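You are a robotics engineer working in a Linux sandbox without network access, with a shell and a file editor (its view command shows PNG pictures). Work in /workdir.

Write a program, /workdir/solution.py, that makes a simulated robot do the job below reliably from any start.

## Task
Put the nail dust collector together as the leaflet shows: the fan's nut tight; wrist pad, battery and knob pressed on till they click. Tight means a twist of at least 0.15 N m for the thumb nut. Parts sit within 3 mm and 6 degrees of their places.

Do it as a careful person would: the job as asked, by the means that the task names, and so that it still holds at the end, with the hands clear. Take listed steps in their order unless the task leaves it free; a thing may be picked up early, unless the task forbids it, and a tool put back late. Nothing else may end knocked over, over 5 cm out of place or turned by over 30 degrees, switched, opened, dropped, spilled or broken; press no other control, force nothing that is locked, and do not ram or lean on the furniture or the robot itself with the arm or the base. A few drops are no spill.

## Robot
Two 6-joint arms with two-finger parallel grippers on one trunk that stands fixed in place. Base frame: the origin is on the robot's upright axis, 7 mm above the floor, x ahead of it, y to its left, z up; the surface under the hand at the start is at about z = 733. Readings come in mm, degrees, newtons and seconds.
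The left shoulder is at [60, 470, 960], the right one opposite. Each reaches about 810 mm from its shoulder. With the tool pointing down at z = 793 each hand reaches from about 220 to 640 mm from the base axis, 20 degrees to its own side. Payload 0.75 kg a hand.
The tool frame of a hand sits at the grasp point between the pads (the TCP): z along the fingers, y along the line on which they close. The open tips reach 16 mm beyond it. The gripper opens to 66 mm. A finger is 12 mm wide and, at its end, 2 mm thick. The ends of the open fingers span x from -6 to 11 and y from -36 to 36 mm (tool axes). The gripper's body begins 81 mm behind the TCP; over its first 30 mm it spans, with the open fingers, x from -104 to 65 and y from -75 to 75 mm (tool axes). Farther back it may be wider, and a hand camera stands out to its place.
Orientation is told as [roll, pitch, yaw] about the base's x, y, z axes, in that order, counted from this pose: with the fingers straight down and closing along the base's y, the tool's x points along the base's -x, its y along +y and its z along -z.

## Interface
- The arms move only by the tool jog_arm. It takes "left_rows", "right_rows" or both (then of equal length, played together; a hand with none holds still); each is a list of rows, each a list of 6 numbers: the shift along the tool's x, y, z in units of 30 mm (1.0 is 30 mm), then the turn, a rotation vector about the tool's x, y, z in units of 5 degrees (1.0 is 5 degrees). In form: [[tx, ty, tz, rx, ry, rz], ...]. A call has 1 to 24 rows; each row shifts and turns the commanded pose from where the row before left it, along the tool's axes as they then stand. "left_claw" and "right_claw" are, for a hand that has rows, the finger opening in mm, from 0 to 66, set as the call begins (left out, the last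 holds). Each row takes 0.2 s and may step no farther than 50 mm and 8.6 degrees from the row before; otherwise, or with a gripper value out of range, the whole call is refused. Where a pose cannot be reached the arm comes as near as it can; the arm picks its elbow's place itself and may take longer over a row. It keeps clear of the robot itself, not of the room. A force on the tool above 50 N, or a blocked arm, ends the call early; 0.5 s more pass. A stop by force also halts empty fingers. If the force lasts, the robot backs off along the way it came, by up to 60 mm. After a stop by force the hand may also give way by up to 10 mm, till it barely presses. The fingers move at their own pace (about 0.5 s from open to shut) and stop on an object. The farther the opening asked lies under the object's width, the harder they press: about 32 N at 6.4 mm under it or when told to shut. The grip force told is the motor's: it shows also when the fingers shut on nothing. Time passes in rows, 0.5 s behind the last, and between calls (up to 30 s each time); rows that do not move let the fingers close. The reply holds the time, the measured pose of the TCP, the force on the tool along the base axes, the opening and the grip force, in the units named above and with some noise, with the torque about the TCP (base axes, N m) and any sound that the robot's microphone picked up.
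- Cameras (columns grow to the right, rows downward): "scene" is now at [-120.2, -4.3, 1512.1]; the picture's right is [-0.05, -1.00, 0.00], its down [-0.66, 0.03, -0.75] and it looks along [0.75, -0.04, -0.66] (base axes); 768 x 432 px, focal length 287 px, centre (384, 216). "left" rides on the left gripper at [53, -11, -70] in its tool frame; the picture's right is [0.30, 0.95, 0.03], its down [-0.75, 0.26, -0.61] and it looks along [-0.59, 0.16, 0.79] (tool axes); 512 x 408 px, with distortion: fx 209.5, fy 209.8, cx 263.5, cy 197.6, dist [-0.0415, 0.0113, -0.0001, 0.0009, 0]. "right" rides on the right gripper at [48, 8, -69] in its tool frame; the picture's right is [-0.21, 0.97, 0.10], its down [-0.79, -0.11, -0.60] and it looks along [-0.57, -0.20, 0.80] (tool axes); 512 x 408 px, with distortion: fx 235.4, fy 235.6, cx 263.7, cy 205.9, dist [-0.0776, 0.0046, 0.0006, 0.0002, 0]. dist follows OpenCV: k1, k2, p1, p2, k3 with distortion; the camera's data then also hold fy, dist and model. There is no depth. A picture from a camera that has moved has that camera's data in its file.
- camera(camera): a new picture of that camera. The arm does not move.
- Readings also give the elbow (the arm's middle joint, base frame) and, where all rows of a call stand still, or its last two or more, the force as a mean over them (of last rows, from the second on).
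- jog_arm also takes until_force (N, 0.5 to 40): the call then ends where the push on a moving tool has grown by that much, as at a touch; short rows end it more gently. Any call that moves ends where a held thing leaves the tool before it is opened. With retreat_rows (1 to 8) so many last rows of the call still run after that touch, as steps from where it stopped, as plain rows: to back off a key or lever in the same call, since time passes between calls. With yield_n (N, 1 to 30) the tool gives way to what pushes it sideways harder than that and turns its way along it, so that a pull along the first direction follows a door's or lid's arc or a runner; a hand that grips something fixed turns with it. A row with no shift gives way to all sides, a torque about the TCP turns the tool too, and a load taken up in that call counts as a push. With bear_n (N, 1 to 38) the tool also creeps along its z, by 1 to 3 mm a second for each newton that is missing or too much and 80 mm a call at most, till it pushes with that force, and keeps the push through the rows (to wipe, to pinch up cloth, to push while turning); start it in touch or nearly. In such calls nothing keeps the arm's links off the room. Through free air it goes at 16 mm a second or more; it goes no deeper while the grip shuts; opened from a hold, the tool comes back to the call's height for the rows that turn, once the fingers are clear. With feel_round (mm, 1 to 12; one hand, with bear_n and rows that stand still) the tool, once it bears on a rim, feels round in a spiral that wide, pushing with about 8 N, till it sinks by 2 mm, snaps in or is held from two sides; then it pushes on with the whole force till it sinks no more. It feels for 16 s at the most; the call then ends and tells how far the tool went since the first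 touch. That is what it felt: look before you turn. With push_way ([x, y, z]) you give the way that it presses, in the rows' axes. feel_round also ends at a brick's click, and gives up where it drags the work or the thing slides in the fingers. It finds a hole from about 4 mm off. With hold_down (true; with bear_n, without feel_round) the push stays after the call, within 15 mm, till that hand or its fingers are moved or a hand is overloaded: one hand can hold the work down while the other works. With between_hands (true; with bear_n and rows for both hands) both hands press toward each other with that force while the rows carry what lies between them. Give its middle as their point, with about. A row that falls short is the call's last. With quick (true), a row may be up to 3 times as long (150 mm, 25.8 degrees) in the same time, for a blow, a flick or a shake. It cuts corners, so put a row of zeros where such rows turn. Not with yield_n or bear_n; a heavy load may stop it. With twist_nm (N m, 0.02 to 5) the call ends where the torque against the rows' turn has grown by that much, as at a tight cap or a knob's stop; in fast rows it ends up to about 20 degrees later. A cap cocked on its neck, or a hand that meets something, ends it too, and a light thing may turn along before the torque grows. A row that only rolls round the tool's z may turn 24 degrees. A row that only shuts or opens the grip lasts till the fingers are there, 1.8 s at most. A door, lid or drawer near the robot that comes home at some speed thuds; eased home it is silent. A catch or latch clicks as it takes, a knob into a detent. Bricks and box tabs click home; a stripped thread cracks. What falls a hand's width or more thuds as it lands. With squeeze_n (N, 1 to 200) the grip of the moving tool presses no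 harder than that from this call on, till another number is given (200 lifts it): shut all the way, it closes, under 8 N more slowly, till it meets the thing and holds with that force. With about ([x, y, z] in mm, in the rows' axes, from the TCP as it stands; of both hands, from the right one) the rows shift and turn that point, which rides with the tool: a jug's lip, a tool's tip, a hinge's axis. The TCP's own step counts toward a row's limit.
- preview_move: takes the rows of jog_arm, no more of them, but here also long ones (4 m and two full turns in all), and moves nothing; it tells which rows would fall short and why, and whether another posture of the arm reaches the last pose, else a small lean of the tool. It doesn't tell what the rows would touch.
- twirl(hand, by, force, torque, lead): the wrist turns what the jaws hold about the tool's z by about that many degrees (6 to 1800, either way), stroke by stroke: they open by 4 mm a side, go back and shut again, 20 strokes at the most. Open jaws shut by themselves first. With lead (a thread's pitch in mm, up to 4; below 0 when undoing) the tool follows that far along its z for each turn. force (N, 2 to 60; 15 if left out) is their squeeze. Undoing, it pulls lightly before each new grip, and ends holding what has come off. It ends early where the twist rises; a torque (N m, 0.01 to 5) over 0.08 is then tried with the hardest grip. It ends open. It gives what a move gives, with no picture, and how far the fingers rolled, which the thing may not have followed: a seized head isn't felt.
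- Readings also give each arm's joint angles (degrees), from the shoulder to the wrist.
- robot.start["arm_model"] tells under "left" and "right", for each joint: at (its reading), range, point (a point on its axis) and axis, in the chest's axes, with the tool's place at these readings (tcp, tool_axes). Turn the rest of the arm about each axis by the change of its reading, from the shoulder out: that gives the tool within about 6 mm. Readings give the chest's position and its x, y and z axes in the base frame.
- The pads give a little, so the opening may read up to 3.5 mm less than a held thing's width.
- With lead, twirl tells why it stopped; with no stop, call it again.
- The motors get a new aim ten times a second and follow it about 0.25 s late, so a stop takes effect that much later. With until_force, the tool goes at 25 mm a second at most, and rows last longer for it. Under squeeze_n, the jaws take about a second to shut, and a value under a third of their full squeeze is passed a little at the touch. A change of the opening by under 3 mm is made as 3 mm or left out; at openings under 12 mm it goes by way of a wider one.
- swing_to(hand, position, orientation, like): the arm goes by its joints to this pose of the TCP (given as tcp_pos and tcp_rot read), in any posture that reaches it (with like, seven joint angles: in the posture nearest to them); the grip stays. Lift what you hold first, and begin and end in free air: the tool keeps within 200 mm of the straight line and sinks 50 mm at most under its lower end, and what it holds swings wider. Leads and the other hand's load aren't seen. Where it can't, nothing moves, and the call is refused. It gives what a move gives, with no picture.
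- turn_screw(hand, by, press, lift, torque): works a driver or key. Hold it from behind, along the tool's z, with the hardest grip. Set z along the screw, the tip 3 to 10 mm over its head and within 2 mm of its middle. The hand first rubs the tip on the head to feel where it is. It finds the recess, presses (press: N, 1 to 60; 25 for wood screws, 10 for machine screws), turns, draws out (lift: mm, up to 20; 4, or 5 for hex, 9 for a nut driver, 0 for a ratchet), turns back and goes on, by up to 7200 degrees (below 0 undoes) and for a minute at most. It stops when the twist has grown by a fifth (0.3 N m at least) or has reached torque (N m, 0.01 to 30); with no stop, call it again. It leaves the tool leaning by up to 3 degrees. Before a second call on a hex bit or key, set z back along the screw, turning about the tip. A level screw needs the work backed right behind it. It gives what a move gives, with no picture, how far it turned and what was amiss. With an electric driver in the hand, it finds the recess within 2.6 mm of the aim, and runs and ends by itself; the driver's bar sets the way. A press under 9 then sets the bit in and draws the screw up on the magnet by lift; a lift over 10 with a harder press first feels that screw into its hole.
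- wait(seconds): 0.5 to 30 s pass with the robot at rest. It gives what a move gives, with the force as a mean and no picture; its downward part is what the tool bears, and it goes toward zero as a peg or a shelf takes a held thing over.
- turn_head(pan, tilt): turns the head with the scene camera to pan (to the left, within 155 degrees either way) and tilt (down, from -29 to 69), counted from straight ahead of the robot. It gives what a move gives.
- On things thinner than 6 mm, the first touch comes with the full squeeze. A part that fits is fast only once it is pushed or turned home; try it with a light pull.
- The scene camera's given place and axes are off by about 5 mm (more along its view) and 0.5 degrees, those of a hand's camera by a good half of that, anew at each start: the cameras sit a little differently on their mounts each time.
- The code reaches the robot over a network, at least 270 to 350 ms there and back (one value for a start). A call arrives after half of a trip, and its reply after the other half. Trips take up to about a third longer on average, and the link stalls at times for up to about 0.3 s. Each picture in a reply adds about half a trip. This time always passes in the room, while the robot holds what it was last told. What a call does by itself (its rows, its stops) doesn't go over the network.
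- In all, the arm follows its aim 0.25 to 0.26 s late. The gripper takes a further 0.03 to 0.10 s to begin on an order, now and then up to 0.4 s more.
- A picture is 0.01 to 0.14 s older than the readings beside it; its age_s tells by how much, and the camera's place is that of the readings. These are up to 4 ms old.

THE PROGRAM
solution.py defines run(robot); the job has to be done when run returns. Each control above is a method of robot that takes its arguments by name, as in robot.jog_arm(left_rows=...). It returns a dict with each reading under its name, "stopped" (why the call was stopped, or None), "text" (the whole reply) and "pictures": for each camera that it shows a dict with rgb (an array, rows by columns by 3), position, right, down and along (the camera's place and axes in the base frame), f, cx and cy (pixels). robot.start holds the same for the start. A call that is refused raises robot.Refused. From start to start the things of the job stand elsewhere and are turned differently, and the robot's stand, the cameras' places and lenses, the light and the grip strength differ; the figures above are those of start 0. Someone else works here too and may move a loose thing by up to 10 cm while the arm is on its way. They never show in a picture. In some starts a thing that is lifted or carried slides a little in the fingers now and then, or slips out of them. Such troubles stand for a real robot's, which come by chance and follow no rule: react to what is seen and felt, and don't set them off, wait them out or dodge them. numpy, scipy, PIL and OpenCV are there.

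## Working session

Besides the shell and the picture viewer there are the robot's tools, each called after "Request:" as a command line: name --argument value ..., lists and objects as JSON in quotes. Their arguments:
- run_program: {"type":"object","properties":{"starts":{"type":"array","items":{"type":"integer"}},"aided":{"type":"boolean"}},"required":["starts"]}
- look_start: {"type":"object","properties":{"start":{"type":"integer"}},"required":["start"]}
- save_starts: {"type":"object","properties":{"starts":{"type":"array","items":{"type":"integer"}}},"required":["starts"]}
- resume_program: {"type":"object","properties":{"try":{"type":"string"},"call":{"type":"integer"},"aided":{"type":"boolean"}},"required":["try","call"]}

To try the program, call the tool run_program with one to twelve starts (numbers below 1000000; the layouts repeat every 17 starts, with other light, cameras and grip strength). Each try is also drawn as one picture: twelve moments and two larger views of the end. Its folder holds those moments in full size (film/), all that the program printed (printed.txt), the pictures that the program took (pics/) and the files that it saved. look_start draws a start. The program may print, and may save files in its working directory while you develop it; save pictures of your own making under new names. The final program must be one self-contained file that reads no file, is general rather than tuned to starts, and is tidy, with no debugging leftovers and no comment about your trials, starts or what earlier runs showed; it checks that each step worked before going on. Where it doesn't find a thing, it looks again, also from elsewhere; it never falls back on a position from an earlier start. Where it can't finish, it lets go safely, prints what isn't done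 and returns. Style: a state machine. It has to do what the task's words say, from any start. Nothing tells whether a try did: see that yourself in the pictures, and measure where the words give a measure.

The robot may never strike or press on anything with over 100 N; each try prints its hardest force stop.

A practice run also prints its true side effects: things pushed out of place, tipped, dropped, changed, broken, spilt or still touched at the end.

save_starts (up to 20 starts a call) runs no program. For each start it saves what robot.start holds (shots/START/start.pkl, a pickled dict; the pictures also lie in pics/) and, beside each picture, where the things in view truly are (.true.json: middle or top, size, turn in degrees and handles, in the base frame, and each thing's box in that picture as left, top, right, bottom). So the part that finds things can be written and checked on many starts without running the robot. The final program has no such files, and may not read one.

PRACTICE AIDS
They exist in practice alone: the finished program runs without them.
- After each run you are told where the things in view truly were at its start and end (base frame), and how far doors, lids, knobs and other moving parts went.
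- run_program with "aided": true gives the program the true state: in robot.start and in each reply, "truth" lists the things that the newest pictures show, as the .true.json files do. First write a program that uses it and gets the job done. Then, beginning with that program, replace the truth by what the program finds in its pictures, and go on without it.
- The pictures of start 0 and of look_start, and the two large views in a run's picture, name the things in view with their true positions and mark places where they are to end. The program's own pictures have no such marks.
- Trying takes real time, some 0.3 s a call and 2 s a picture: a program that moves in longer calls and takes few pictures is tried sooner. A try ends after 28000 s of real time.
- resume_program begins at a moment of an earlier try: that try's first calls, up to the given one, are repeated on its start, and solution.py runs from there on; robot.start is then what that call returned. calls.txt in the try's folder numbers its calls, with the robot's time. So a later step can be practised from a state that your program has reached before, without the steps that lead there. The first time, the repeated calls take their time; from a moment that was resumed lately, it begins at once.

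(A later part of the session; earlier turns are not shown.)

```bash
cd /workdir; cat > dev/n.sh <<'E'
#!/bin/bash
# n.sh run start from to [pattern]
awk -v a=${3:-0} -v b=${4:-99999} '$1+0>=a && $1+0<=b' /workdir/runs/$(printf %03d $1)_start$2/notes.txt | grep -E "${5:-.}" | sed -E 's/\[ +/[/g; s/ +/ /g; s/array//g; s/np.float64//g; s/\. /. /g' | cut -c1-${W:-190}
E
chmod +x dev/n.sh; dev/n.sh 10 3
```

```text
0 == survey base left
4 == calibrate base left
6 recognise base 0.78 0.78 275 [436.8 -119.6 2. -1.1 2.8 4.4] moved 36.29
8 recognise base 0.84 0.84 219 [450. -111.7 1.9 0.8 -0.5 4.6] moved 24.70
10 recognise base 0.84 0.84 232 [451.2 -117.2 0.1 0.5 0. 2.5] moved 22.45
12 recognise base 0.91 0.91 204 [449.7 -118.2 0.7 0.1 0.1 3.5] moved 23.28
14 recognise base 0.79 0.79 230 [449.2 -119.3 -0.2 -0.1 0. 3.6] moved 23.36
14 no view 160
16 recognise base 0.92 0.92 167 [449.5 -119.6 -0.4 -0.1 -0.1 3.6] moved 22.79
19 recognise base 0.92 0.92 189 [442.2 -118.8 3.7 -0.2 0.9 3.1] moved 29.93
21 recognise base 0.87 0.87 244 [447.6 -117.5 0.7 -0.1 0.2 3.5] moved 23.67
23 recognise base 0.81 0.81 162 [400.7 -147.5 -0.1 0.2 -0. -86.6] moved 76.93
25 recognise base 0.92 0.92 210 [448.6 -118.3 1. -0.6 -0.1 3.2] moved 71.53
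27 recognise base 0.95 0.95 236 [447.5 -116.9 -0.6 0.1 -0. 3.7] moved 22.85
29 recognise base 0.90 0.90 175 [447.6 -117.5 0.2 -0.6 0.1 3.7] moved 22.61
31 recognise base 0.84 0.84 228 [447.8 -117.2 -0.2 -0.1 0. 3.5] moved 23.40
31 calibrated 744.05 202.50 {'name': 'dust collector base', 'centre': [443.0, -115.0, 770.0], 'size': [202.0, 153.0, 52.0], 'yaw': 3.0, 'tilt': 0, 'foot_top_z': [744.0, 796.0]}
31 == choose base left
34 == find rotor left
36 recognise rotor 0.80 0.80 161 [476.6 111.5 4.5 -0.1 0.1 42.6] moved 3.49
38 track rotor 0.78 318 new 0.75 157 [0.1 0.1 1.4 0.1 -0.2 0.2] [-0.2 -0.3 -0.3 0. -0. 0. ]
38 == prepare rotor left
38 plan 3.19 left tilt 30.00 lean 0 at [-3.2 1.9 30.1]
38 == pick rotor left
42 settle 2 [0.8 1.3 -2.1]
43 track rotor 0.76 465 new 0.71 147 [-0.1 -0. -0.3 -0. 0.1 -0. ] [0.2 0.1 -0.2 0.1 -0. 0.1]
43 miss [0. 1.1 -22.9 -0.5 -0. 0. ]
45 settle 2 [-0.6 -0. -1.3]
46 track rotor 0.71 429 new 0.67 126 [-0. -0.1 -0.1 0.1 -0.1 0. ] [0.2 -0.1 -0.2 0. -0. 0. ]
46 miss [1.2 0.3 0.8 -0.1 0. 0.2]
49 hold 0.71 112 [0.6 -0.8 0.1 -1.3 1.5 -2.7] w 30.40
49 {'name': 'black fan rotor', 'centre': [467.0, 115.0, 782.0], 'size': [85.0, 86.0, 19.0], 'yaw': 38.0, 'tilt': 2, 'foot_top_z': [771.0, 793.0]}
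49 == align rotor left
51 hold 0.71 112 [-0.2 -0.2 0.2 -0.4 0. -0.5] w 30.40
51 track base 0.91 116 new 0.91 116 [0.2 -0.3 0.6 0.1 0.1 0.1] [-0. 0. 0. 0. 0. 0.]
51 == insert rotor left
53 settle 1 [3.7 0.7 -2.9]
54 hold 0.66 113 [-0.1 0. -0. 0.1 0.6 0.1] w 30.40
54 track base 0.80 241 new 0.79 141 [-0.3 0.1 -0. 0. 0.1 -0. ] [-0.2 0.2 -0.1 0. -0. 0. ]
61 settle 7 [0.3 0.3 0.3]
61 hover [0.1 0.3 36. 0.2 0. -29.8] ('TRUE', ([-38.6, 11.3, 68. ]), -31.0, 1)
62 down [-1.1 0.4 31.6 0.3 0.2 -29.8] [-2.3 3. 0.5] ('TRUE', ([-39.6, 11.4, 63.8]), -31.0, 1)
63 down [-1.1 -1.1 31.4 -0. 0.1 -29.8] [0.9 0.3 1.5] ('TRUE', ([-39.7, 10.3, 63.8]), -31.0, 1)
64 down [-0.3 -1.8 30.7 -0.1 -0.2 -29.8] [0.2 2. 4.1] ('TRUE', ([-38.7, 9.2, 62.8]), -31.0, 1)
65 down [0.5 -1.6 30.2 -0.1 -0.3 -29.8] [-2.3 4.8 6.8] ('TRUE', ([-38.7, 9.2, 62.8]), -31.0, 1)
67 sink [1. -3.1 29.7 -0.4 -0.5 -29.9] [-3.6 5.9 9.5] ('TRUE', ([-37.5, 9.8, 61.8]), -32.0, 3)
67 == let_go rotor left
70 == check rotor left
72 track base 0.78 106 new 0.78 106 [0.4 -0.9 -0.4 -0.2 0.1 0.1] [0. -0. -0. -0.1 0. 0. ]
72 check 0.73 152 [0.3 -0.1 -0.4 0. -0.3 1.8] ('TRUE', ([-38.4, 12. , 31.9]), -29.0, 0)
72 == choose rotor left
75 == find nut left
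77 recognise nut 0.76 0.76 74 [319.2 85.1 2.5 -0.4 -0.7 -0. ] moved 4.39
79 track nut 0.70 149 new 0.80 74 [-0.3 0.8 3.3 1.4 -0.9 0.1] [0. 0.2 -0.2 0. 0. -0. ]
79 == prepare nut left
79 plan 6.12 right tilt 0.00 lean -14 at [2.6 -1.5 18.7]
79 == pick nut left
83 settle 1 [1.1 -1.1 -1.9]
84 track nut 0.82 76 new 0.82 76 [1.6 0.7 0.5 -0.9 0.6 -0. ] [-0. -0. 0. -0. 0. -0.]
84 miss [-0.4 -3.2 -23.1 -1.1 -0.1 -0.1]
87 settle 3 [0.3 -0.4 3. ]
88 track nut 0.79 150 new 0.84 75 [-0.8 -0.3 0.7 -0.7 1.1 -0. ] [-0.1 -0.1 -0.1 0. -0. -0. ]
88 miss [-0.8 0.6 -2.2 -1.1 -0.4 -0.1]
91 settle 3 [-1.4 0.2 1.4]
92 track nut 0.56 223 new 0.15 74 [-0. -0. -0. -0.3 0.4 -0. ] [0.1 0.1 -0.1 -0. 0. 0. ]
93 == find nut right
95 recognise nut 0.75 0.75 77 [322.3 79.4 5.4 1.5 1. 0.1] moved 7.47
97 track nut 0.77 144 new 0.78 74 [0.2 0.6 1.1 0.9 -1.6 -0.2] [-0. 0.1 0. -0. -0. -0. ]
97 == prepare nut right
97 plan 3.83 right tilt 0.00 lean -7 at [2.6 -1.5 18.7]
97 == pick nut right
100 settle 2 [-0.9 0.5 -1. ]
101 track nut 0.82 221 new 0.88 74 [-0. -0.3 0.6 -0.9 -0.3 -0.1] [0.1 -0.1 -0.2 -0. -0. -0. ]
101 miss [0.6 -0.5 -23.4 -0.7 0.6 0.2]
104 settle 3 [0.3 0.4 0.2]
105 track nut 0.79 224 new 0.80 75 [-0.1 -0. -0.1 -0.8 -0.1 -0.1] [-0.1 -0.1 -0.2 -0. 0. -0. ]
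105 miss [-0.2 0.4 -0.1 -0.8 0.4 -0.2]
108 hold 0.81 48 [1.4 0.7 1.9 4.5 -1.6 -0.2] w 24.50
108 {'name': 'thumb nut', 'centre': [318.0, 67.0, 774.0], 'size': [26.0, 26.0, 12.0], 'yaw': -87.0, 'tilt': 7, 'foot_top_z': [765.0, 782.0]}
108 == align nut right
109 SETBACK stopped in row 11 (right hand): the held thing left the tool; the commanded pose is now the measured one
109 == recover nut right
109 cpu 19.64
```

```bash
cd /workdir && wc -l src/*.py && cat src/a_geometry.py src/b_outline.py
```

```text
  130 src/a_geometry.py
   74 src/b_outline.py
  170 src/c_parts.py
  173 src/d_vision.py
  172 src/e_calibration.py
  108 src/f_arm.py
  105 src/g_bench.py
  164 src/h_planner.py
  380 src/i_job.py
 1476 total
"""Puts the nail dust collector together with two arms.

The scene camera finds the parts, the hand cameras measure them by fitting edge
models, and a state machine (class Job) takes them to their seats in the order of
the leaflet. Lengths are in mm, angles in degrees, and poses are 4 x 4 matrices.
"""
import itertools
import math
from collections import Counter, namedtuple

import cv2
import numpy as np


# ---------------------------------------------------------------- geometry

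UP = np.array([0.0, 0.0, 1.0])


def shift(x=0.0, y=0.0, z=0.0):
    pose = np.eye(4)
    pose[:3, 3] = x, y, z
    return pose


def turn(x=0.0, y=0.0, z=0.0):
    """The pose that turns by the rotation vector (x, y, z)."""
    pose = np.eye(4)
    pose[:3, :3] = cv2.Rodrigues(np.radians([x, y, z]))[0]
    return pose


def nudge(step):
    """The pose of a six-vector: a shift and a rotation vector."""
    pose = turn(*step[3:])
    pose[:3, 3] = step[:3]
    return pose


def inverse(pose):
    back = np.zeros(pose.shape)
    back[..., :3, :3] = pose[..., :3, :3].swapaxes(-1, -2)
    back[..., :3, 3:] = -back[..., :3, :3] @ pose[..., :3, 3:]
    back[..., 3, 3] = 1
    return back


def between(first, second):
    """The six-vector that leads from the first pose to the second, in the first one's axes."""
    step = inverse(first) @ second
    return np.r_[step[:3, 3], np.degrees(cv2.Rodrigues(step[:3, :3])[0].ravel())]


def place(pose, points):
    return np.asarray(points, float) @ pose[:3, :3].T + pose[:3, 3]


def scaled(pose, scale):
    pose = pose.copy()
    pose[..., :3, 3] *= scale
    return pose


def length(vectors):
    return np.linalg.norm(vectors, axis=-1)


def unit(vectors):
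    return vectors / (length(vectors)[..., None] + 1e-9)


def bearing(vector):
    return np.degrees(np.arctan2(vector[1], vector[0]))


def arccos(value):
    return np.degrees(np.arccos(np.clip(value, -1, 1)))


def ring(count):
    """Unit vectors spread evenly round the z axis."""
    angles = np.arange(count) * 2 * np.pi / count
    return np.c_[np.cos(angles), np.sin(angles), np.zeros(count)]


def lattice(low, high, pitch):
    """Points that fill a box, its corners included."""
    axes = [np.linspace(a, b, math.ceil((b - a) / pitch) + 1) for a, b in zip(low, high)]
    return np.stack(np.meshgrid(*axes, indexing='ij'), -1).reshape(-1, len(low))


class Box:
    def __init__(self, low, high):
        self.low, self.high = np.array(low, float), np.array(high, float)

    def distance(self, points):
        beyond = np.maximum(self.low - points, points - self.high)
        return length(np.maximum(beyond, 0)) + np.minimum(beyond.max(-1), 0)

    def hides(self, points, eye):
        rays = np.where(np.abs(eye - points) < 1e-6, 1e-6, eye - points)
        a, b = (self.low + 0.4 - points) / rays, (self.high - 0.4 - points) / rays
        return np.maximum(np.minimum(a, b).max(1), 0) < np.minimum(np.maximum(a, b).min(1), 1)

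    def cloud(self):
        return lattice(self.low, self.high, 20)


class Drum:
    """An upright cylinder."""

    def __init__(self, radius, bottom, top, x=0.0, y=0.0):
        self.radius, self.bottom, self.top, self.axis = radius, bottom, top, np.array([x, y])

    def distance(self, points):
        beyond = np.c_[length(points[:, :2] - self.axis) - self.radius,
                       np.maximum(self.bottom - points[:, 2], points[:, 2] - self.top)]
        return length(np.maximum(beyond, 0)) + np.minimum(beyond.max(-1), 0)

    def hides(self, points, eye):
        rays = np.where(np.abs(eye - points) < 1e-6, 1e-6, eye - points)
        a, b = ((z - points[:, 2]) / rays[:, 2] for z in (self.bottom + 0.4, self.top - 0.4))
        enter, leave = np.maximum(np.minimum(a, b), 0), np.minimum(np.maximum(a, b), 1)
        start, along = points[:, :2] - self.axis, rays[:, :2]
        nearest = np.clip(-(start * along).sum(1) / (along ** 2).sum(1), enter, leave)
        return (enter < leave) & (length(start + along * nearest[:, None]) < self.radius - 0.4)

    def cloud(self):
        disc = np.vstack([ring(12) * self.radius, ring(5) * self.radius / 2])
        return np.vstack([disc + [*self.axis, z] for z in (self.bottom, self.top)])


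# ---------------------------------------------------------------- edge models

# How the inner side of an edge differs from the outer one, as weights on log(red, green, blue).
ANY, DARK, LIGHT, TEAL, YELLOW, PINK, BLUE = range(7)
TINTS = np.array([[0, 0, 0], [-.2, -.2, -.2], [.2, .2, .2], [-1, .9, .1], [.5, .5, -1],
                  [1.1, -1.8, .7], [-.3, -.7, 1]], np.float32)


class Shape:
    """Sampled edges of a thing, and solids that fill it. Edges run anticlockwise round their inner side."""

    def __init__(self, *solids, envelopes=()):
        self.opaque, self.solids = solids, solids + envelopes
        self.samples = np.zeros((0, 15))
        self.fine = False  # edges added while this is set show only from near by

    def add(self, points, tangents, tint=ANY, radius=0.0, quadrant=np.zeros(6)):
        """With a radius, the edge is the contour of a cylinder round the points, within that quadrant."""
        rows = np.full((len(points), 15), float(self.fine))
        rows[:, :3], rows[:, 3:6], rows[:, 6], rows[:, 7], rows[:, 8:14] = points, tangents, tint, radius, quadrant
        self.samples = np.vstack([self.samples, rows])

    def line(self, start, end, count, *look):
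        start, end = np.array(start, float), np.array(end, float)
        shares = (np.arange(count) + 0.75) / (count + 0.5)
        self.add(start + shares[:, None] * (end - start), unit(end - start), *look)

    def rectangle(self, centre, half, counts, tint=ANY):
        corners = np.array([[-1, -1, 0], [1, -1, 0], [1, 1, 0], [-1, 1, 0]]) * [*half, 0] + centre
        for i in range(4):
            self.line(corners[i], corners[(i + 1) % 4], counts[i % 2], tint)

    def circle(self, centre, radius, count, *look):
        self.add(ring(count) * radius + centre, np.cross([0, 0, 1], ring(count)), *look)

    def rod(self, start, end, count, *look):
        self.line(start, end, count, *look)
        self.line(end, start, count, *look)

    def rounded_box(self, low, high, radius, counts, tint=ANY, underside=True):
        ends = {-1: np.array(low, float) + radius, 1: np.array(high, float) - radius}
        for i, side_j, side_k in itertools.product(range(3), (-1, 1), (-1, 1)):
            j, k = (i + 1) % 3, (i + 2) % 3
            quadrant = np.r_[side_j * np.eye(3)[j], side_k * np.eye(3)[k]]
            if underside or min(quadrant[2], quadrant[5]) >= 0:
                start, end = ends[-1].copy(), ends[1].copy()
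                start[[j, k]] = end[[j, k]] = ends[side_j][j], ends[side_k][k]
                self.rod(start, end, counts[i], tint, radius, quadrant)

    def hides(self, points, eye):
        return np.any([solid.hides(points, eye) for solid in self.solids], 0)

    def distance(self, points):
        return np.min([solid.distance(points) for solid in self.solids], 0)

    def cloud(self):
        return np.vstack([solid.cloud() for solid in self.solids])

    def seen_from(self, pose, eye):
        """Points, tangents and tints of the edges that show from the eye when the shape is at the pose."""
        eye = place(inverse(pose), eye)
        points, tangents, tints, radii, first, second, fine = np.split(self.samples, [3, 6, 7, 8, 11, 14], 1)
        toward = eye - points
        toward -= tangents * (toward * tangents).sum(1, keepdims=True)
        sine = np.minimum(radii / (length(toward)[:, None] + 1e-9), 1)
        outward = unit(toward) * sine + np.cross(tangents, unit(toward)) * np.sqrt(1 - sine ** 2)
        points = points + outward * radii
        shown = ((outward * first).sum(1) >= 0) & ((outward * second).sum(1) >= 0) & (sine[:, 0] < 0.8)
        shown &= (fine[:, 0] == 0) | (length(eye) < 550)
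        for solid in self.opaque:
            shown &= ~solid.hides(points, eye)
        return place(pose, points[shown]), tangents[shown] @ pose[:3, :3].T, tints[shown, 0].astype(int)
```

```bash
cd /workdir && cat src/c_parts.py src/d_vision.py
```

```text
# ---------------------------------------------------------------- the parts

# Sections of the finger on the tool's +y side: z, least and most x, least and most y beyond the pad.
FINGER = ((16.2, -1.7, 7.9, 0, 2.9), (-20, -15, 15, 3, 19), (-32, -19.5, 18, 4.5, 25), (-64, -22, 19, 5, 36))
PAD_MIDDLE, PAD_HALF, TIP = 3.0, 4.8, 16.2

# Places on the base, whose x runs toward the console and whose y toward the battery.
FAN = (-38.5, 11.5)
WELL = (65.5, 34.6)
PIN = (65.5, -34.7)


def base_shape():
    shape = Shape(Box((-103, -77.5, 0), (103, 77.5, 16.8)), Box((30.2, -71.8, 0), (99.7, 71.8, 39.9)),
                  Drum(3, 17, 53.5, *FAN), Drum(2.5, 40, 49.5, *PIN))
    shape.rounded_box((FAN[0] - 51.8, FAN[1] - 51.8, 17.1), (FAN[0] + 51.8, FAN[1] + 51.8, 22.5), 0.1, (22, 22, 2), DARK)
    shape.rectangle((*WELL, 40.4), (20.5, 12.8), (12, 8), DARK)
    shape.circle((*FAN, 21.8), 19.8, 30, LIGHT)
    shape.circle((*FAN, 53.5), 2.9, 8)
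    shape.rod((*FAN, 25), (*FAN, 51), 5, ANY, 3.8)
    shape.circle((*PIN, 49.5), 2.8, 8)
    shape.rod((*PIN, 40.4), (*PIN, 49.5), 3, ANY, 2.8)
    shape.rounded_box((29.7, -72.4, 13.3), (100.2, 72.4, 40.4), 3.8, (14, 28, 3), underside=False)
    shape.rounded_box((-104, -78.2, -2), (104, 78.2, 17.1), 3.6, (30, 24, 2), PINK, underside=False)
    return shape


def rotor_shape():
    shape = Shape(Drum(16.3, 0, 19.2), envelopes=(Drum(44.7, 1, 10),))
    shape.circle((0, 0, 19.2), 16.2, 32)
    shape.circle((0, 0, 19.2), 4, 24, DARK)
    blade = ((17, 3, 1.2), (32, 4, 1.2), (44.7, 12.3, 1.2), (44.7, 45.9, 10.2), (32, 43.4, 10.4), (17, 45, 10.8))
    for yaw in np.arange(7) * 360 / 7:
        corners = [place(turn(z=yaw + angle), (radius, 0, z)) for radius, angle, z in blade]
        for start, end, count in zip(corners, corners[1:], (2, 3, 5, 3, 2)):
            shape.line(start, end, count)
    return shape


def duct_shape():
    shape = Shape(Box((-60.6, -72.1, 0), (-53, 72.1, 77.2)), Box((53, -72.1, 0), (60.6, 72.1, 77.2)),
                  Box((-60.6, 64.5, 0), (60.6, 72.1, 77.2)), Box((-60.6, -72.1, 0), (60.6, -41.5, 77.2)))
    shape.rectangle((0, 0, 77.2), (60.6, 72.1), (26, 30))
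    shape.rectangle((0, 0, 0.6), (60.6, 72.1), (14, 16))
    for x, y in itertools.product((-60.6, 60.6), (-72.1, 72.1)):
        shape.line((x, y, 0), (x, y, 77.2), 10)
    shape.rectangle((0, FAN[1], 77.2), (52.5, 52.5), (22, 22), DARK)
    shape.rectangle((0, -57.4, 77.2), (30.6, 4.9), (18, 4), DARK)
    shape.fine = True
    for bar, gap, side in itertools.product(np.arange(-3, 4) * 14.44, np.array([-1.5, -0.5, 0.5, 1.5]) * 14.44, (-1, 1)):
        shape.add([(bar + 1.3 * side, FAN[1] + gap, 44)], (0, side, 0), LIGHT)
        shape.add([(gap, FAN[1] + bar + 1.3 * side, 44)], (-side, 0, 0), LIGHT)
    return shape


def filter_shape(tint):
    shape = Shape(Box((-52.1, -52.1, 0), (52.1, 52.1, 15.4)))
    shape.rounded_box((-52.1, -52.1, 1), (52.1, 52.1, 15.4), 0.1, (22, 22, 2), tint)
    for side in (-1, 1):
        shape.rectangle((0, 25.85 * side, 15.4), (-48, 22.15), (20, 9), tint)
    return shape


def grille_shape():
    shape = Shape(Box((-52.2, -52.2, 0), (52.2, 52.2, 4.6)), Box((-17, -2.9, 0), (17, 2.9, 15.4)))
    shape.rectangle((0, 0, 4.6), (52.2, 52.2), (30, 30))
    shape.fine = True
    for x, y in itertools.product((np.arange(12) - 5.5) * 7.7, (-27, 27)):
        shape.rectangle((x, y, 4.6), (1.9, 18.1), (1, 2), DARK)
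    shape.rectangle((0, 0, 15.4), (17, 2.9), (8, 2))
    return shape


def wheel_shape(height, tint):
    """A cylinder with chamfered ends."""
    shape = Shape(Drum(13.3, 1, height - 1), Drum(12.3, 0, height))
    shape.circle((0, 0, height), 12.3, 20)
    shape.circle((0, 0, height - 1.1), 13.4, 28, tint, 0, np.c_[ring(28) * 0 + (0, 0, 1), ring(28) - (0, 0, 1)])
    shape.circle((0, 0, 1.1), 13.4, 28, tint)
    shape.rod((0, 0, 1), (0, 0, height - 1), 4, tint, 13.4)
    return shape


def nut_shape():
    shape = wheel_shape(12.5, YELLOW)
    shape.circle((0, 0, 12.5), 3.9, 16, DARK)
    return shape


def pad_shape():
    shape = Shape(Box((-55.8, -11.5, 12.8), (55.8, 11.5, 30.2)), Box((-30, -4.3, 0), (30, 4.3, 12)))
    shape.rounded_box((-57.6, -13.3, 11), (57.6, 13.3, 32), 6, (18, 9, 5), PINK)
    return shape


def battery_shape():
    shape = Shape(Box((-18.3, -10.8, 0.7), (18.3, 10.8, 66.7)))
    shape.rounded_box((-19, -11.6, 0), (19, 11.6, 67.5), 2.5, (12, 7, 18), BLUE)
    return shape


def leaflet_point(across, up):
    """The point of the leaflet's face at these shares of its width and height."""
    return np.array([420 * across - 210, 150 * up - 92, 265 * up])


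def leaflet_shape():
    shape = Shape(envelopes=tuple(Box(leaflet_point(0, up) - (12, 16, 0), (222, 100, 265 * up + 45)) for up in np.arange(7) / 7))
    corners = [leaflet_point(*corner) for corner in ((0, 0), (1, 0), (1, 1), (0, 1))]
    for i in range(4):
        shape.line(corners[i], corners[(i + 1) % 4], (30, 16)[i % 2], LIGHT)
    return shape


# A way for a part to lie on a level surface: its pose over the middle of its footprint, and the
# turn about the vertical after which it looks the same again.
Rest = namedtuple('Rest', 'pose period')
# The tool's pose in the part's frame, the part's width there, and the cost of choosing this grasp.
Grasp = namedtuple('Grasp', 'pose width cost')
# seat: the pose in the host's frame; turns: the yaws that it may have there; entry: how far above the
# seat it meets its guide; hold: how it is fastened.
Part = namedtuple('Part', 'shape rests grasps host seat turns entry hold')


def grasps(point, bite, width, yaws, tilts=range(-50, 51, 10), cost=0.0, tilt_cost=1.0):
    """Grasps from above with the fingertips `bite` beyond the point, tilted about the closing line."""
    found = []
    for yaw, tilt in itertools.product(yaws, tilts):
        sag = PAD_HALF * abs(math.sin(math.radians(tilt))) - bite * (1 - math.cos(math.radians(tilt)))
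        pose = shift(*point) @ shift(z=max(sag, 0)) @ turn(z=yaw) @ turn(y=180 + tilt) @ shift(-PAD_MIDDLE, 0, bite - TIP)
        found.append(Grasp(pose, width, cost + tilt_cost * (tilt / 30) ** 2))
    return found


def upright(period):
    return [Rest(np.eye(4), period)]


def filter_part(tint, height):
    return Part(filter_shape(tint), upright(180), grasps((0, 0, 11.4), 4, 7.4, HALVES), 'duct', shift(0, FAN[1], height),
                HALVES, 77.2 - height, None)


ROUND, HALVES = range(0, 360, 15), (0, 180)
PARTS = {
    'base': Part(base_shape(), upright(360), grasps((*FAN, 41), 12, 7.6, (-42, -27, -12, 3, 18, 138, 153, 168, 183, 198)),
                 None, None, None, 0, None),
    'rotor': Part(rotor_shape(), upright(360 / 7), grasps((0, 0, 15.7), 3.5, 32.6, ROUND), 'base', shift(*FAN, 21.8),
                  ROUND, 31.7, None),
    'nut': Part(nut_shape(), upright(0), grasps((0, 0, 7.5), 5, 26.6, ROUND), 'base', shift(*FAN, 41), ROUND, 12.5, 'screw'),
    'duct': Part(duct_shape(), upright(360),
                 [grasp for point, width, yaws in (((56.5, -5, 65), 8, (90, 270)), ((-56.5, -5, 65), 8, (90, 270)),
                                                   ((0, 68.1, 65), 8, HALVES), ((0, -56.5, 65), 31, HALVES))
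                  for grasp in grasps(point, 12, width, yaws, range(-40, 41, 10))],
                 'base', shift(FAN[0], 0, 17.1), (0,), 5.4, None),
    'teal filter': filter_part(TEAL, 44),
    'yellow filter': filter_part(YELLOW, 59.4),
    'grille': Part(grille_shape(), upright(180), grasps((0, 0, 11), 4.2, 5.8, HALVES), 'duct', shift(0, FAN[1], 74.8),
                   HALVES, 2.4, None),
    'pad': Part(pad_shape(), upright(180), grasps((0, 0, 22), 7, 26.6, HALVES), 'duct', shift(0, -57.4, 66.2),
                HALVES, 11, 'click'),
    'battery': Part(battery_shape(), [Rest(shift(0, -33.7, 11.6) @ turn(x=-90), 180)] + upright(180),
                    grasps((0, 0, 50), 7, 38.4, (90, 270), range(-120, 121, 10), tilt_cost=0.1)
                    + grasps((0, 0, 55), 10, 23.2, HALVES), 'base', shift(*WELL, 20), (0,), 20.4, 'click'),
    'knob': Part(wheel_shape(17.4, DARK), upright(0), grasps((0, 0, 11), 6, 26.8, ROUND), 'base', shift(*PIN, 40.4),
                 ROUND, 9.1, 'click'),
}
SHAPES = {'leaflet': leaflet_shape(), **{name: part.shape for name, part in PARTS.items()}}


# ---------------------------------------------------------------- pictures

Fit = namedtuple('Fit', 'pose share count information')


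class Picture:
    def __init__(self, shot, pose):
        self.rgb = cv2.GaussianBlur(np.asarray(shot['rgb'], np.float32), (0, 0), 0.6)
        self.focal = np.array([shot['f'], shot.get('fy', shot['f'])])
        self.centre = np.array([shot['cx'], shot['cy']])
        self.lens = shot.get('dist', np.zeros(5))
        self.pose = pose
        self.covered = np.zeros(self.rgb.shape[:2], np.uint8)

    @property
    def eye(self):
        return self.pose[:3, 3]

    def pixels(self, points):
        local = place(inverse(self.pose), points)
        depth = np.maximum(local[..., 2], 1.0)
        x, y = local[..., 0] / depth, local[..., 1] / depth
        k1, k2, p1, p2, k3 = self.lens
        r2 = np.minimum(x * x + y * y, 3.5)
        swell = 1 + r2 * (k1 + r2 * (k2 + r2 * k3)) + np.clip(2 * (p1 * y + p2 * x), -0.02, 0.02)
        return np.stack([x * swell + p2 * r2, y * swell + p1 * r2], -1) * self.focal + self.centre

    def shows(self, pixels):
        size = np.array(self.covered.shape[::-1])
        cells = np.clip(np.rint(pixels), 0, size - 1).astype(int)
        return ((pixels > 3) & (pixels < size - 4)).all(-1) & (self.covered[cells[..., 1], cells[..., 0]] == 0)

    def cover(self, points):
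        """Marks the convex hull of the points as a part of the picture that tells nothing."""
        hull = cv2.convexHull(np.clip(self.pixels(points), -2e4, 2e4).astype(np.int32))
        cv2.fillConvexPoly(self.covered, hull, 1)
        cv2.polylines(self.covered, [hull], True, 1, 7)

    def colours(self, pixels, image=None):
        return cv2.remap(self.rgb if image is None else image, pixels.astype(np.float32), None, cv2.INTER_CUBIC,
                         borderMode=cv2.BORDER_REPLICATE)

    def edges(self, shape, pose, reach, screens=()):
        """For each edge point in view: where it is, how its image moves across the edge with it,
        how far off (in pixels, within reach) the picture's edge lies, and how clear that edge is."""
        points, tangents, tints = shape.seen_from(pose, self.eye)
        shown = self.shows(self.pixels(points))
        for screen, at in screens:
            shown &= ~screen.hides(place(inverse(at), points), place(inverse(at), self.eye))
        points, tangents, tints = points[shown], tangents[shown], tints[shown]
        if not len(points):
            return points, points, np.zeros(0), np.zeros(0)
        pixels = self.pixels(points)
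        along = unit(self.pixels(points + 0.5 * tangents) - pixels)
        across = np.c_[-along[:, 1], along[:, 0]]
        slopes = ((self.pixels(points[:, None] + 0.1 * np.eye(3)) - pixels[:, None]) * across[:, None]).sum(2) * 10
        steps = np.arange(-reach - 1, reach + 1.01, 0.5)
        track = pixels[:, None] + across[:, None] * steps[:, None]
        profile = sum(self.colours(track + along[:, None] * side) for side in (-1.2, 0, 1.2)) / 3
        contrast = np.sqrt(((profile[:, 2:] - profile[:, :-2]) ** 2).mean(2))
        change = log_colour(profile[:, :-4]) - log_colour(profile[:, 4:])
        before, middle, after, steps = contrast[:, :-2], contrast[:, 1:-1], contrast[:, 2:], steps[2:-2]
        fitting = (tints == ANY)[:, None] | ((change * TINTS[tints][:, None]).sum(2) > 0.08 * length(change))
        merit = np.sqrt(middle) * np.exp(-0.8 * (steps / reach) ** 2) * (fitting & (middle >= before) & (middle > after))
        best = np.arange(len(points)), merit.argmax(1)
        bend = np.minimum(before[best] - 2 * middle[best] + after[best], -1e-6)
        offsets = steps[best[1]] + 0.25 * np.clip((before[best] - after[best]) / bend, -1, 1)
        return points, slopes, offsets, np.clip((middle[best] - 1.5) / 7, 0, 1) * (merit[best] > 0)

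    def plan_view(self, low, high, pitch, height):
        """Log colours of a level plane on a grid over x (rows) and y (columns), and where it is in view."""
        grid = np.stack(np.meshgrid(np.arange(low[0], high[0], pitch), np.arange(low[1], high[1], pitch), [height],
                                    indexing='ij'), -1)[:, :, 0]
        blur = 0.4 * pitch * self.focal[0] / length(grid.mean((0, 1)) - self.eye)
        pixels = self.pixels(grid)
        return log_colour(self.colours(pixels, cv2.GaussianBlur(self.rgb, (0, 0), blur))), self.shows(pixels)


def log_colour(rgb):
    return np.log(np.maximum(rgb, 0) + 14)


def fit(shape, pose, pictures, slack, reaches=(8, 6, 4, 3, 2, 2), screens=(), pivot=None):
    """Moves the pose till the shape's edges lie on those in the pictures.

    slack tells how far it may be off along and about the axes of the pivot."""
    pivot = shift(*pose[:3, 3]) if pivot is None else pivot
    stiffness = np.diag(2.0 / np.square(slack))
    local, step = inverse(pivot) @ pose, np.zeros(6)
    for reach in reaches:
        found = [picture.edges(shape, pose, reach, screens) for picture in pictures]
        points, slopes, offsets, clarity = (np.concatenate(column) for column in zip(*found))
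        if len(points) < 10:
            return Fit(pose, 0.0, 0, np.zeros((6, 6)))
        levers = points - place(pivot, step[:3])
        jacobian = np.c_[slopes @ pivot[:3, :3], np.radians(np.cross(levers, slopes)) @ pivot[:3, :3]]
        for power in (1, 2, 2):
            weights = clarity / (1 + (offsets / (0.25 * reach + 0.2)) ** 2) ** power
            information = jacobian.T @ (jacobian * weights[:, None])
            change = np.linalg.solve(information + stiffness, jacobian.T @ (weights * offsets) - stiffness @ step)
            step, offsets = step + change, offsets - jacobian @ change
        pose = pivot @ nudge(step) @ local
    return Fit(pose, float(np.mean((np.abs(offsets) < 0.8) & (clarity > 0.1))), len(points), information)


class EdgeMaps:
    """How well the edges of a picture, laid on level planes, agree with each direction and tint."""

    def __init__(self, picture, low, high, pitch):
        self.picture, self.window = picture, (low, high, pitch)
        self.gradients, self.fields, self.maps = {}, {}, {}

    def gradient(self, height):
        if height not in self.gradients:
            colours, shown = self.picture.plan_view(*self.window, height)
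            colours = cv2.GaussianBlur(colours, (0, 0), 0.7)
            shown = cv2.erode(shown.astype(np.uint8), np.ones((3, 3)))[..., None]
            self.gradients[height] = [cv2.Sobel(colours, -1, i, 1 - i, scale=0.25) * shown for i in (0, 1)]
        return self.gradients[height]

    def field(self, height, tint):
        if (height, tint) not in self.fields:
            x, y = self.gradient(height)
            if tint == ANY:
                xx, xy, yy = (x * x).sum(2), (x * y).sum(2), (y * y).sum(2)
                x, y, size = xx - yy, 2 * xy, xx + yy + 0.02
            else:
                x, y = x @ TINTS[tint], y @ TINTS[tint]
                size = np.sqrt(x * x + y * y + 0.01)
            self.fields[height, tint] = x / size, y / size
        return self.fields[height, tint]

    def response(self, height, tint, direction):
        if (height, tint, direction) not in self.maps:
            angle = math.radians(direction) * (2 if tint == ANY else 1)
            x, y = self.field(height, tint)
            self.maps[height, tint, direction] = x * math.cos(angle) + y * math.sin(angle)
        return self.maps[height, tint, direction]


def search(picture, shape, rest, period, centre, span, count):
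    """Likely poses (with scores, best first) of a shape that lies as rest tells within span of the centre."""
    size = length(place(rest, shape.cloud())[:, :2]).max()
    far = length(picture.eye - [*centre[:2], 0]) / picture.focal[0]
    pitch = max(0.7 * far, min(3.5, 1.0 + size / 50))
    centre, cells = np.array(centre[:2], float), (2 * np.ones(2) * span / pitch).astype(int) + 1
    rim = int((size + 25) / pitch)
    low = centre - (cells // 2 + rim) * pitch
    maps = EdgeMaps(picture, low, low + (cells + 2 * rim + 0.5) * pitch, pitch)
    best, best_yaw = np.full(cells, -1, np.float32), np.zeros(cells, np.float32)
    for yaw in np.linspace(0, period, int(math.radians(period) * size / pitch / 2.2) + 1, endpoint=False):
        points, tangents, tints = shape.seen_from(shift(*centre, 2) @ turn(z=yaw) @ rest, picture.eye)
        chosen = np.linspace(0, len(points) - 1, min(len(points), 110)).astype(int)
        points, tangents, tints = points[chosen], tangents[chosen], tints[chosen]
        rays = (points - picture.eye) / (points - picture.eye)[:, 2:]
        heights = np.rint(points[:, 2:] / 10) * 10
        corners = np.clip(np.rint(((points + rays * (heights - points[:, 2:]))[:, :2] - centre) / pitch) + rim, 0, 2 * rim)
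        tangents = tangents - rays * tangents[:, 2:]
        directions = np.rint(np.degrees(np.arctan2(tangents[:, 0], -tangents[:, 1])) / 20) % 18 * 20
        score = np.zeros(cells, np.float32)
        for (row, column), *kind in zip(corners.astype(int), heights[:, 0], tints, directions):
            score += maps.response(*kind)[row:row + cells[0], column:column + cells[1]]
        score /= len(points)
        best_yaw[score > best] = yaw
        best = np.maximum(best, score)
    found = []
    for _ in range(count):
        cell = np.unravel_index(best.argmax(), best.shape)
        found.append((float(best[cell]), shift(*(low + (np.array(cell) + rim) * pitch), 2) @ turn(z=best_yaw[cell]) @ rest))
        cv2.circle(best, (int(cell[1]), int(cell[0])), int(max(12, size / 3) / pitch), -1, -1)
    return found
```

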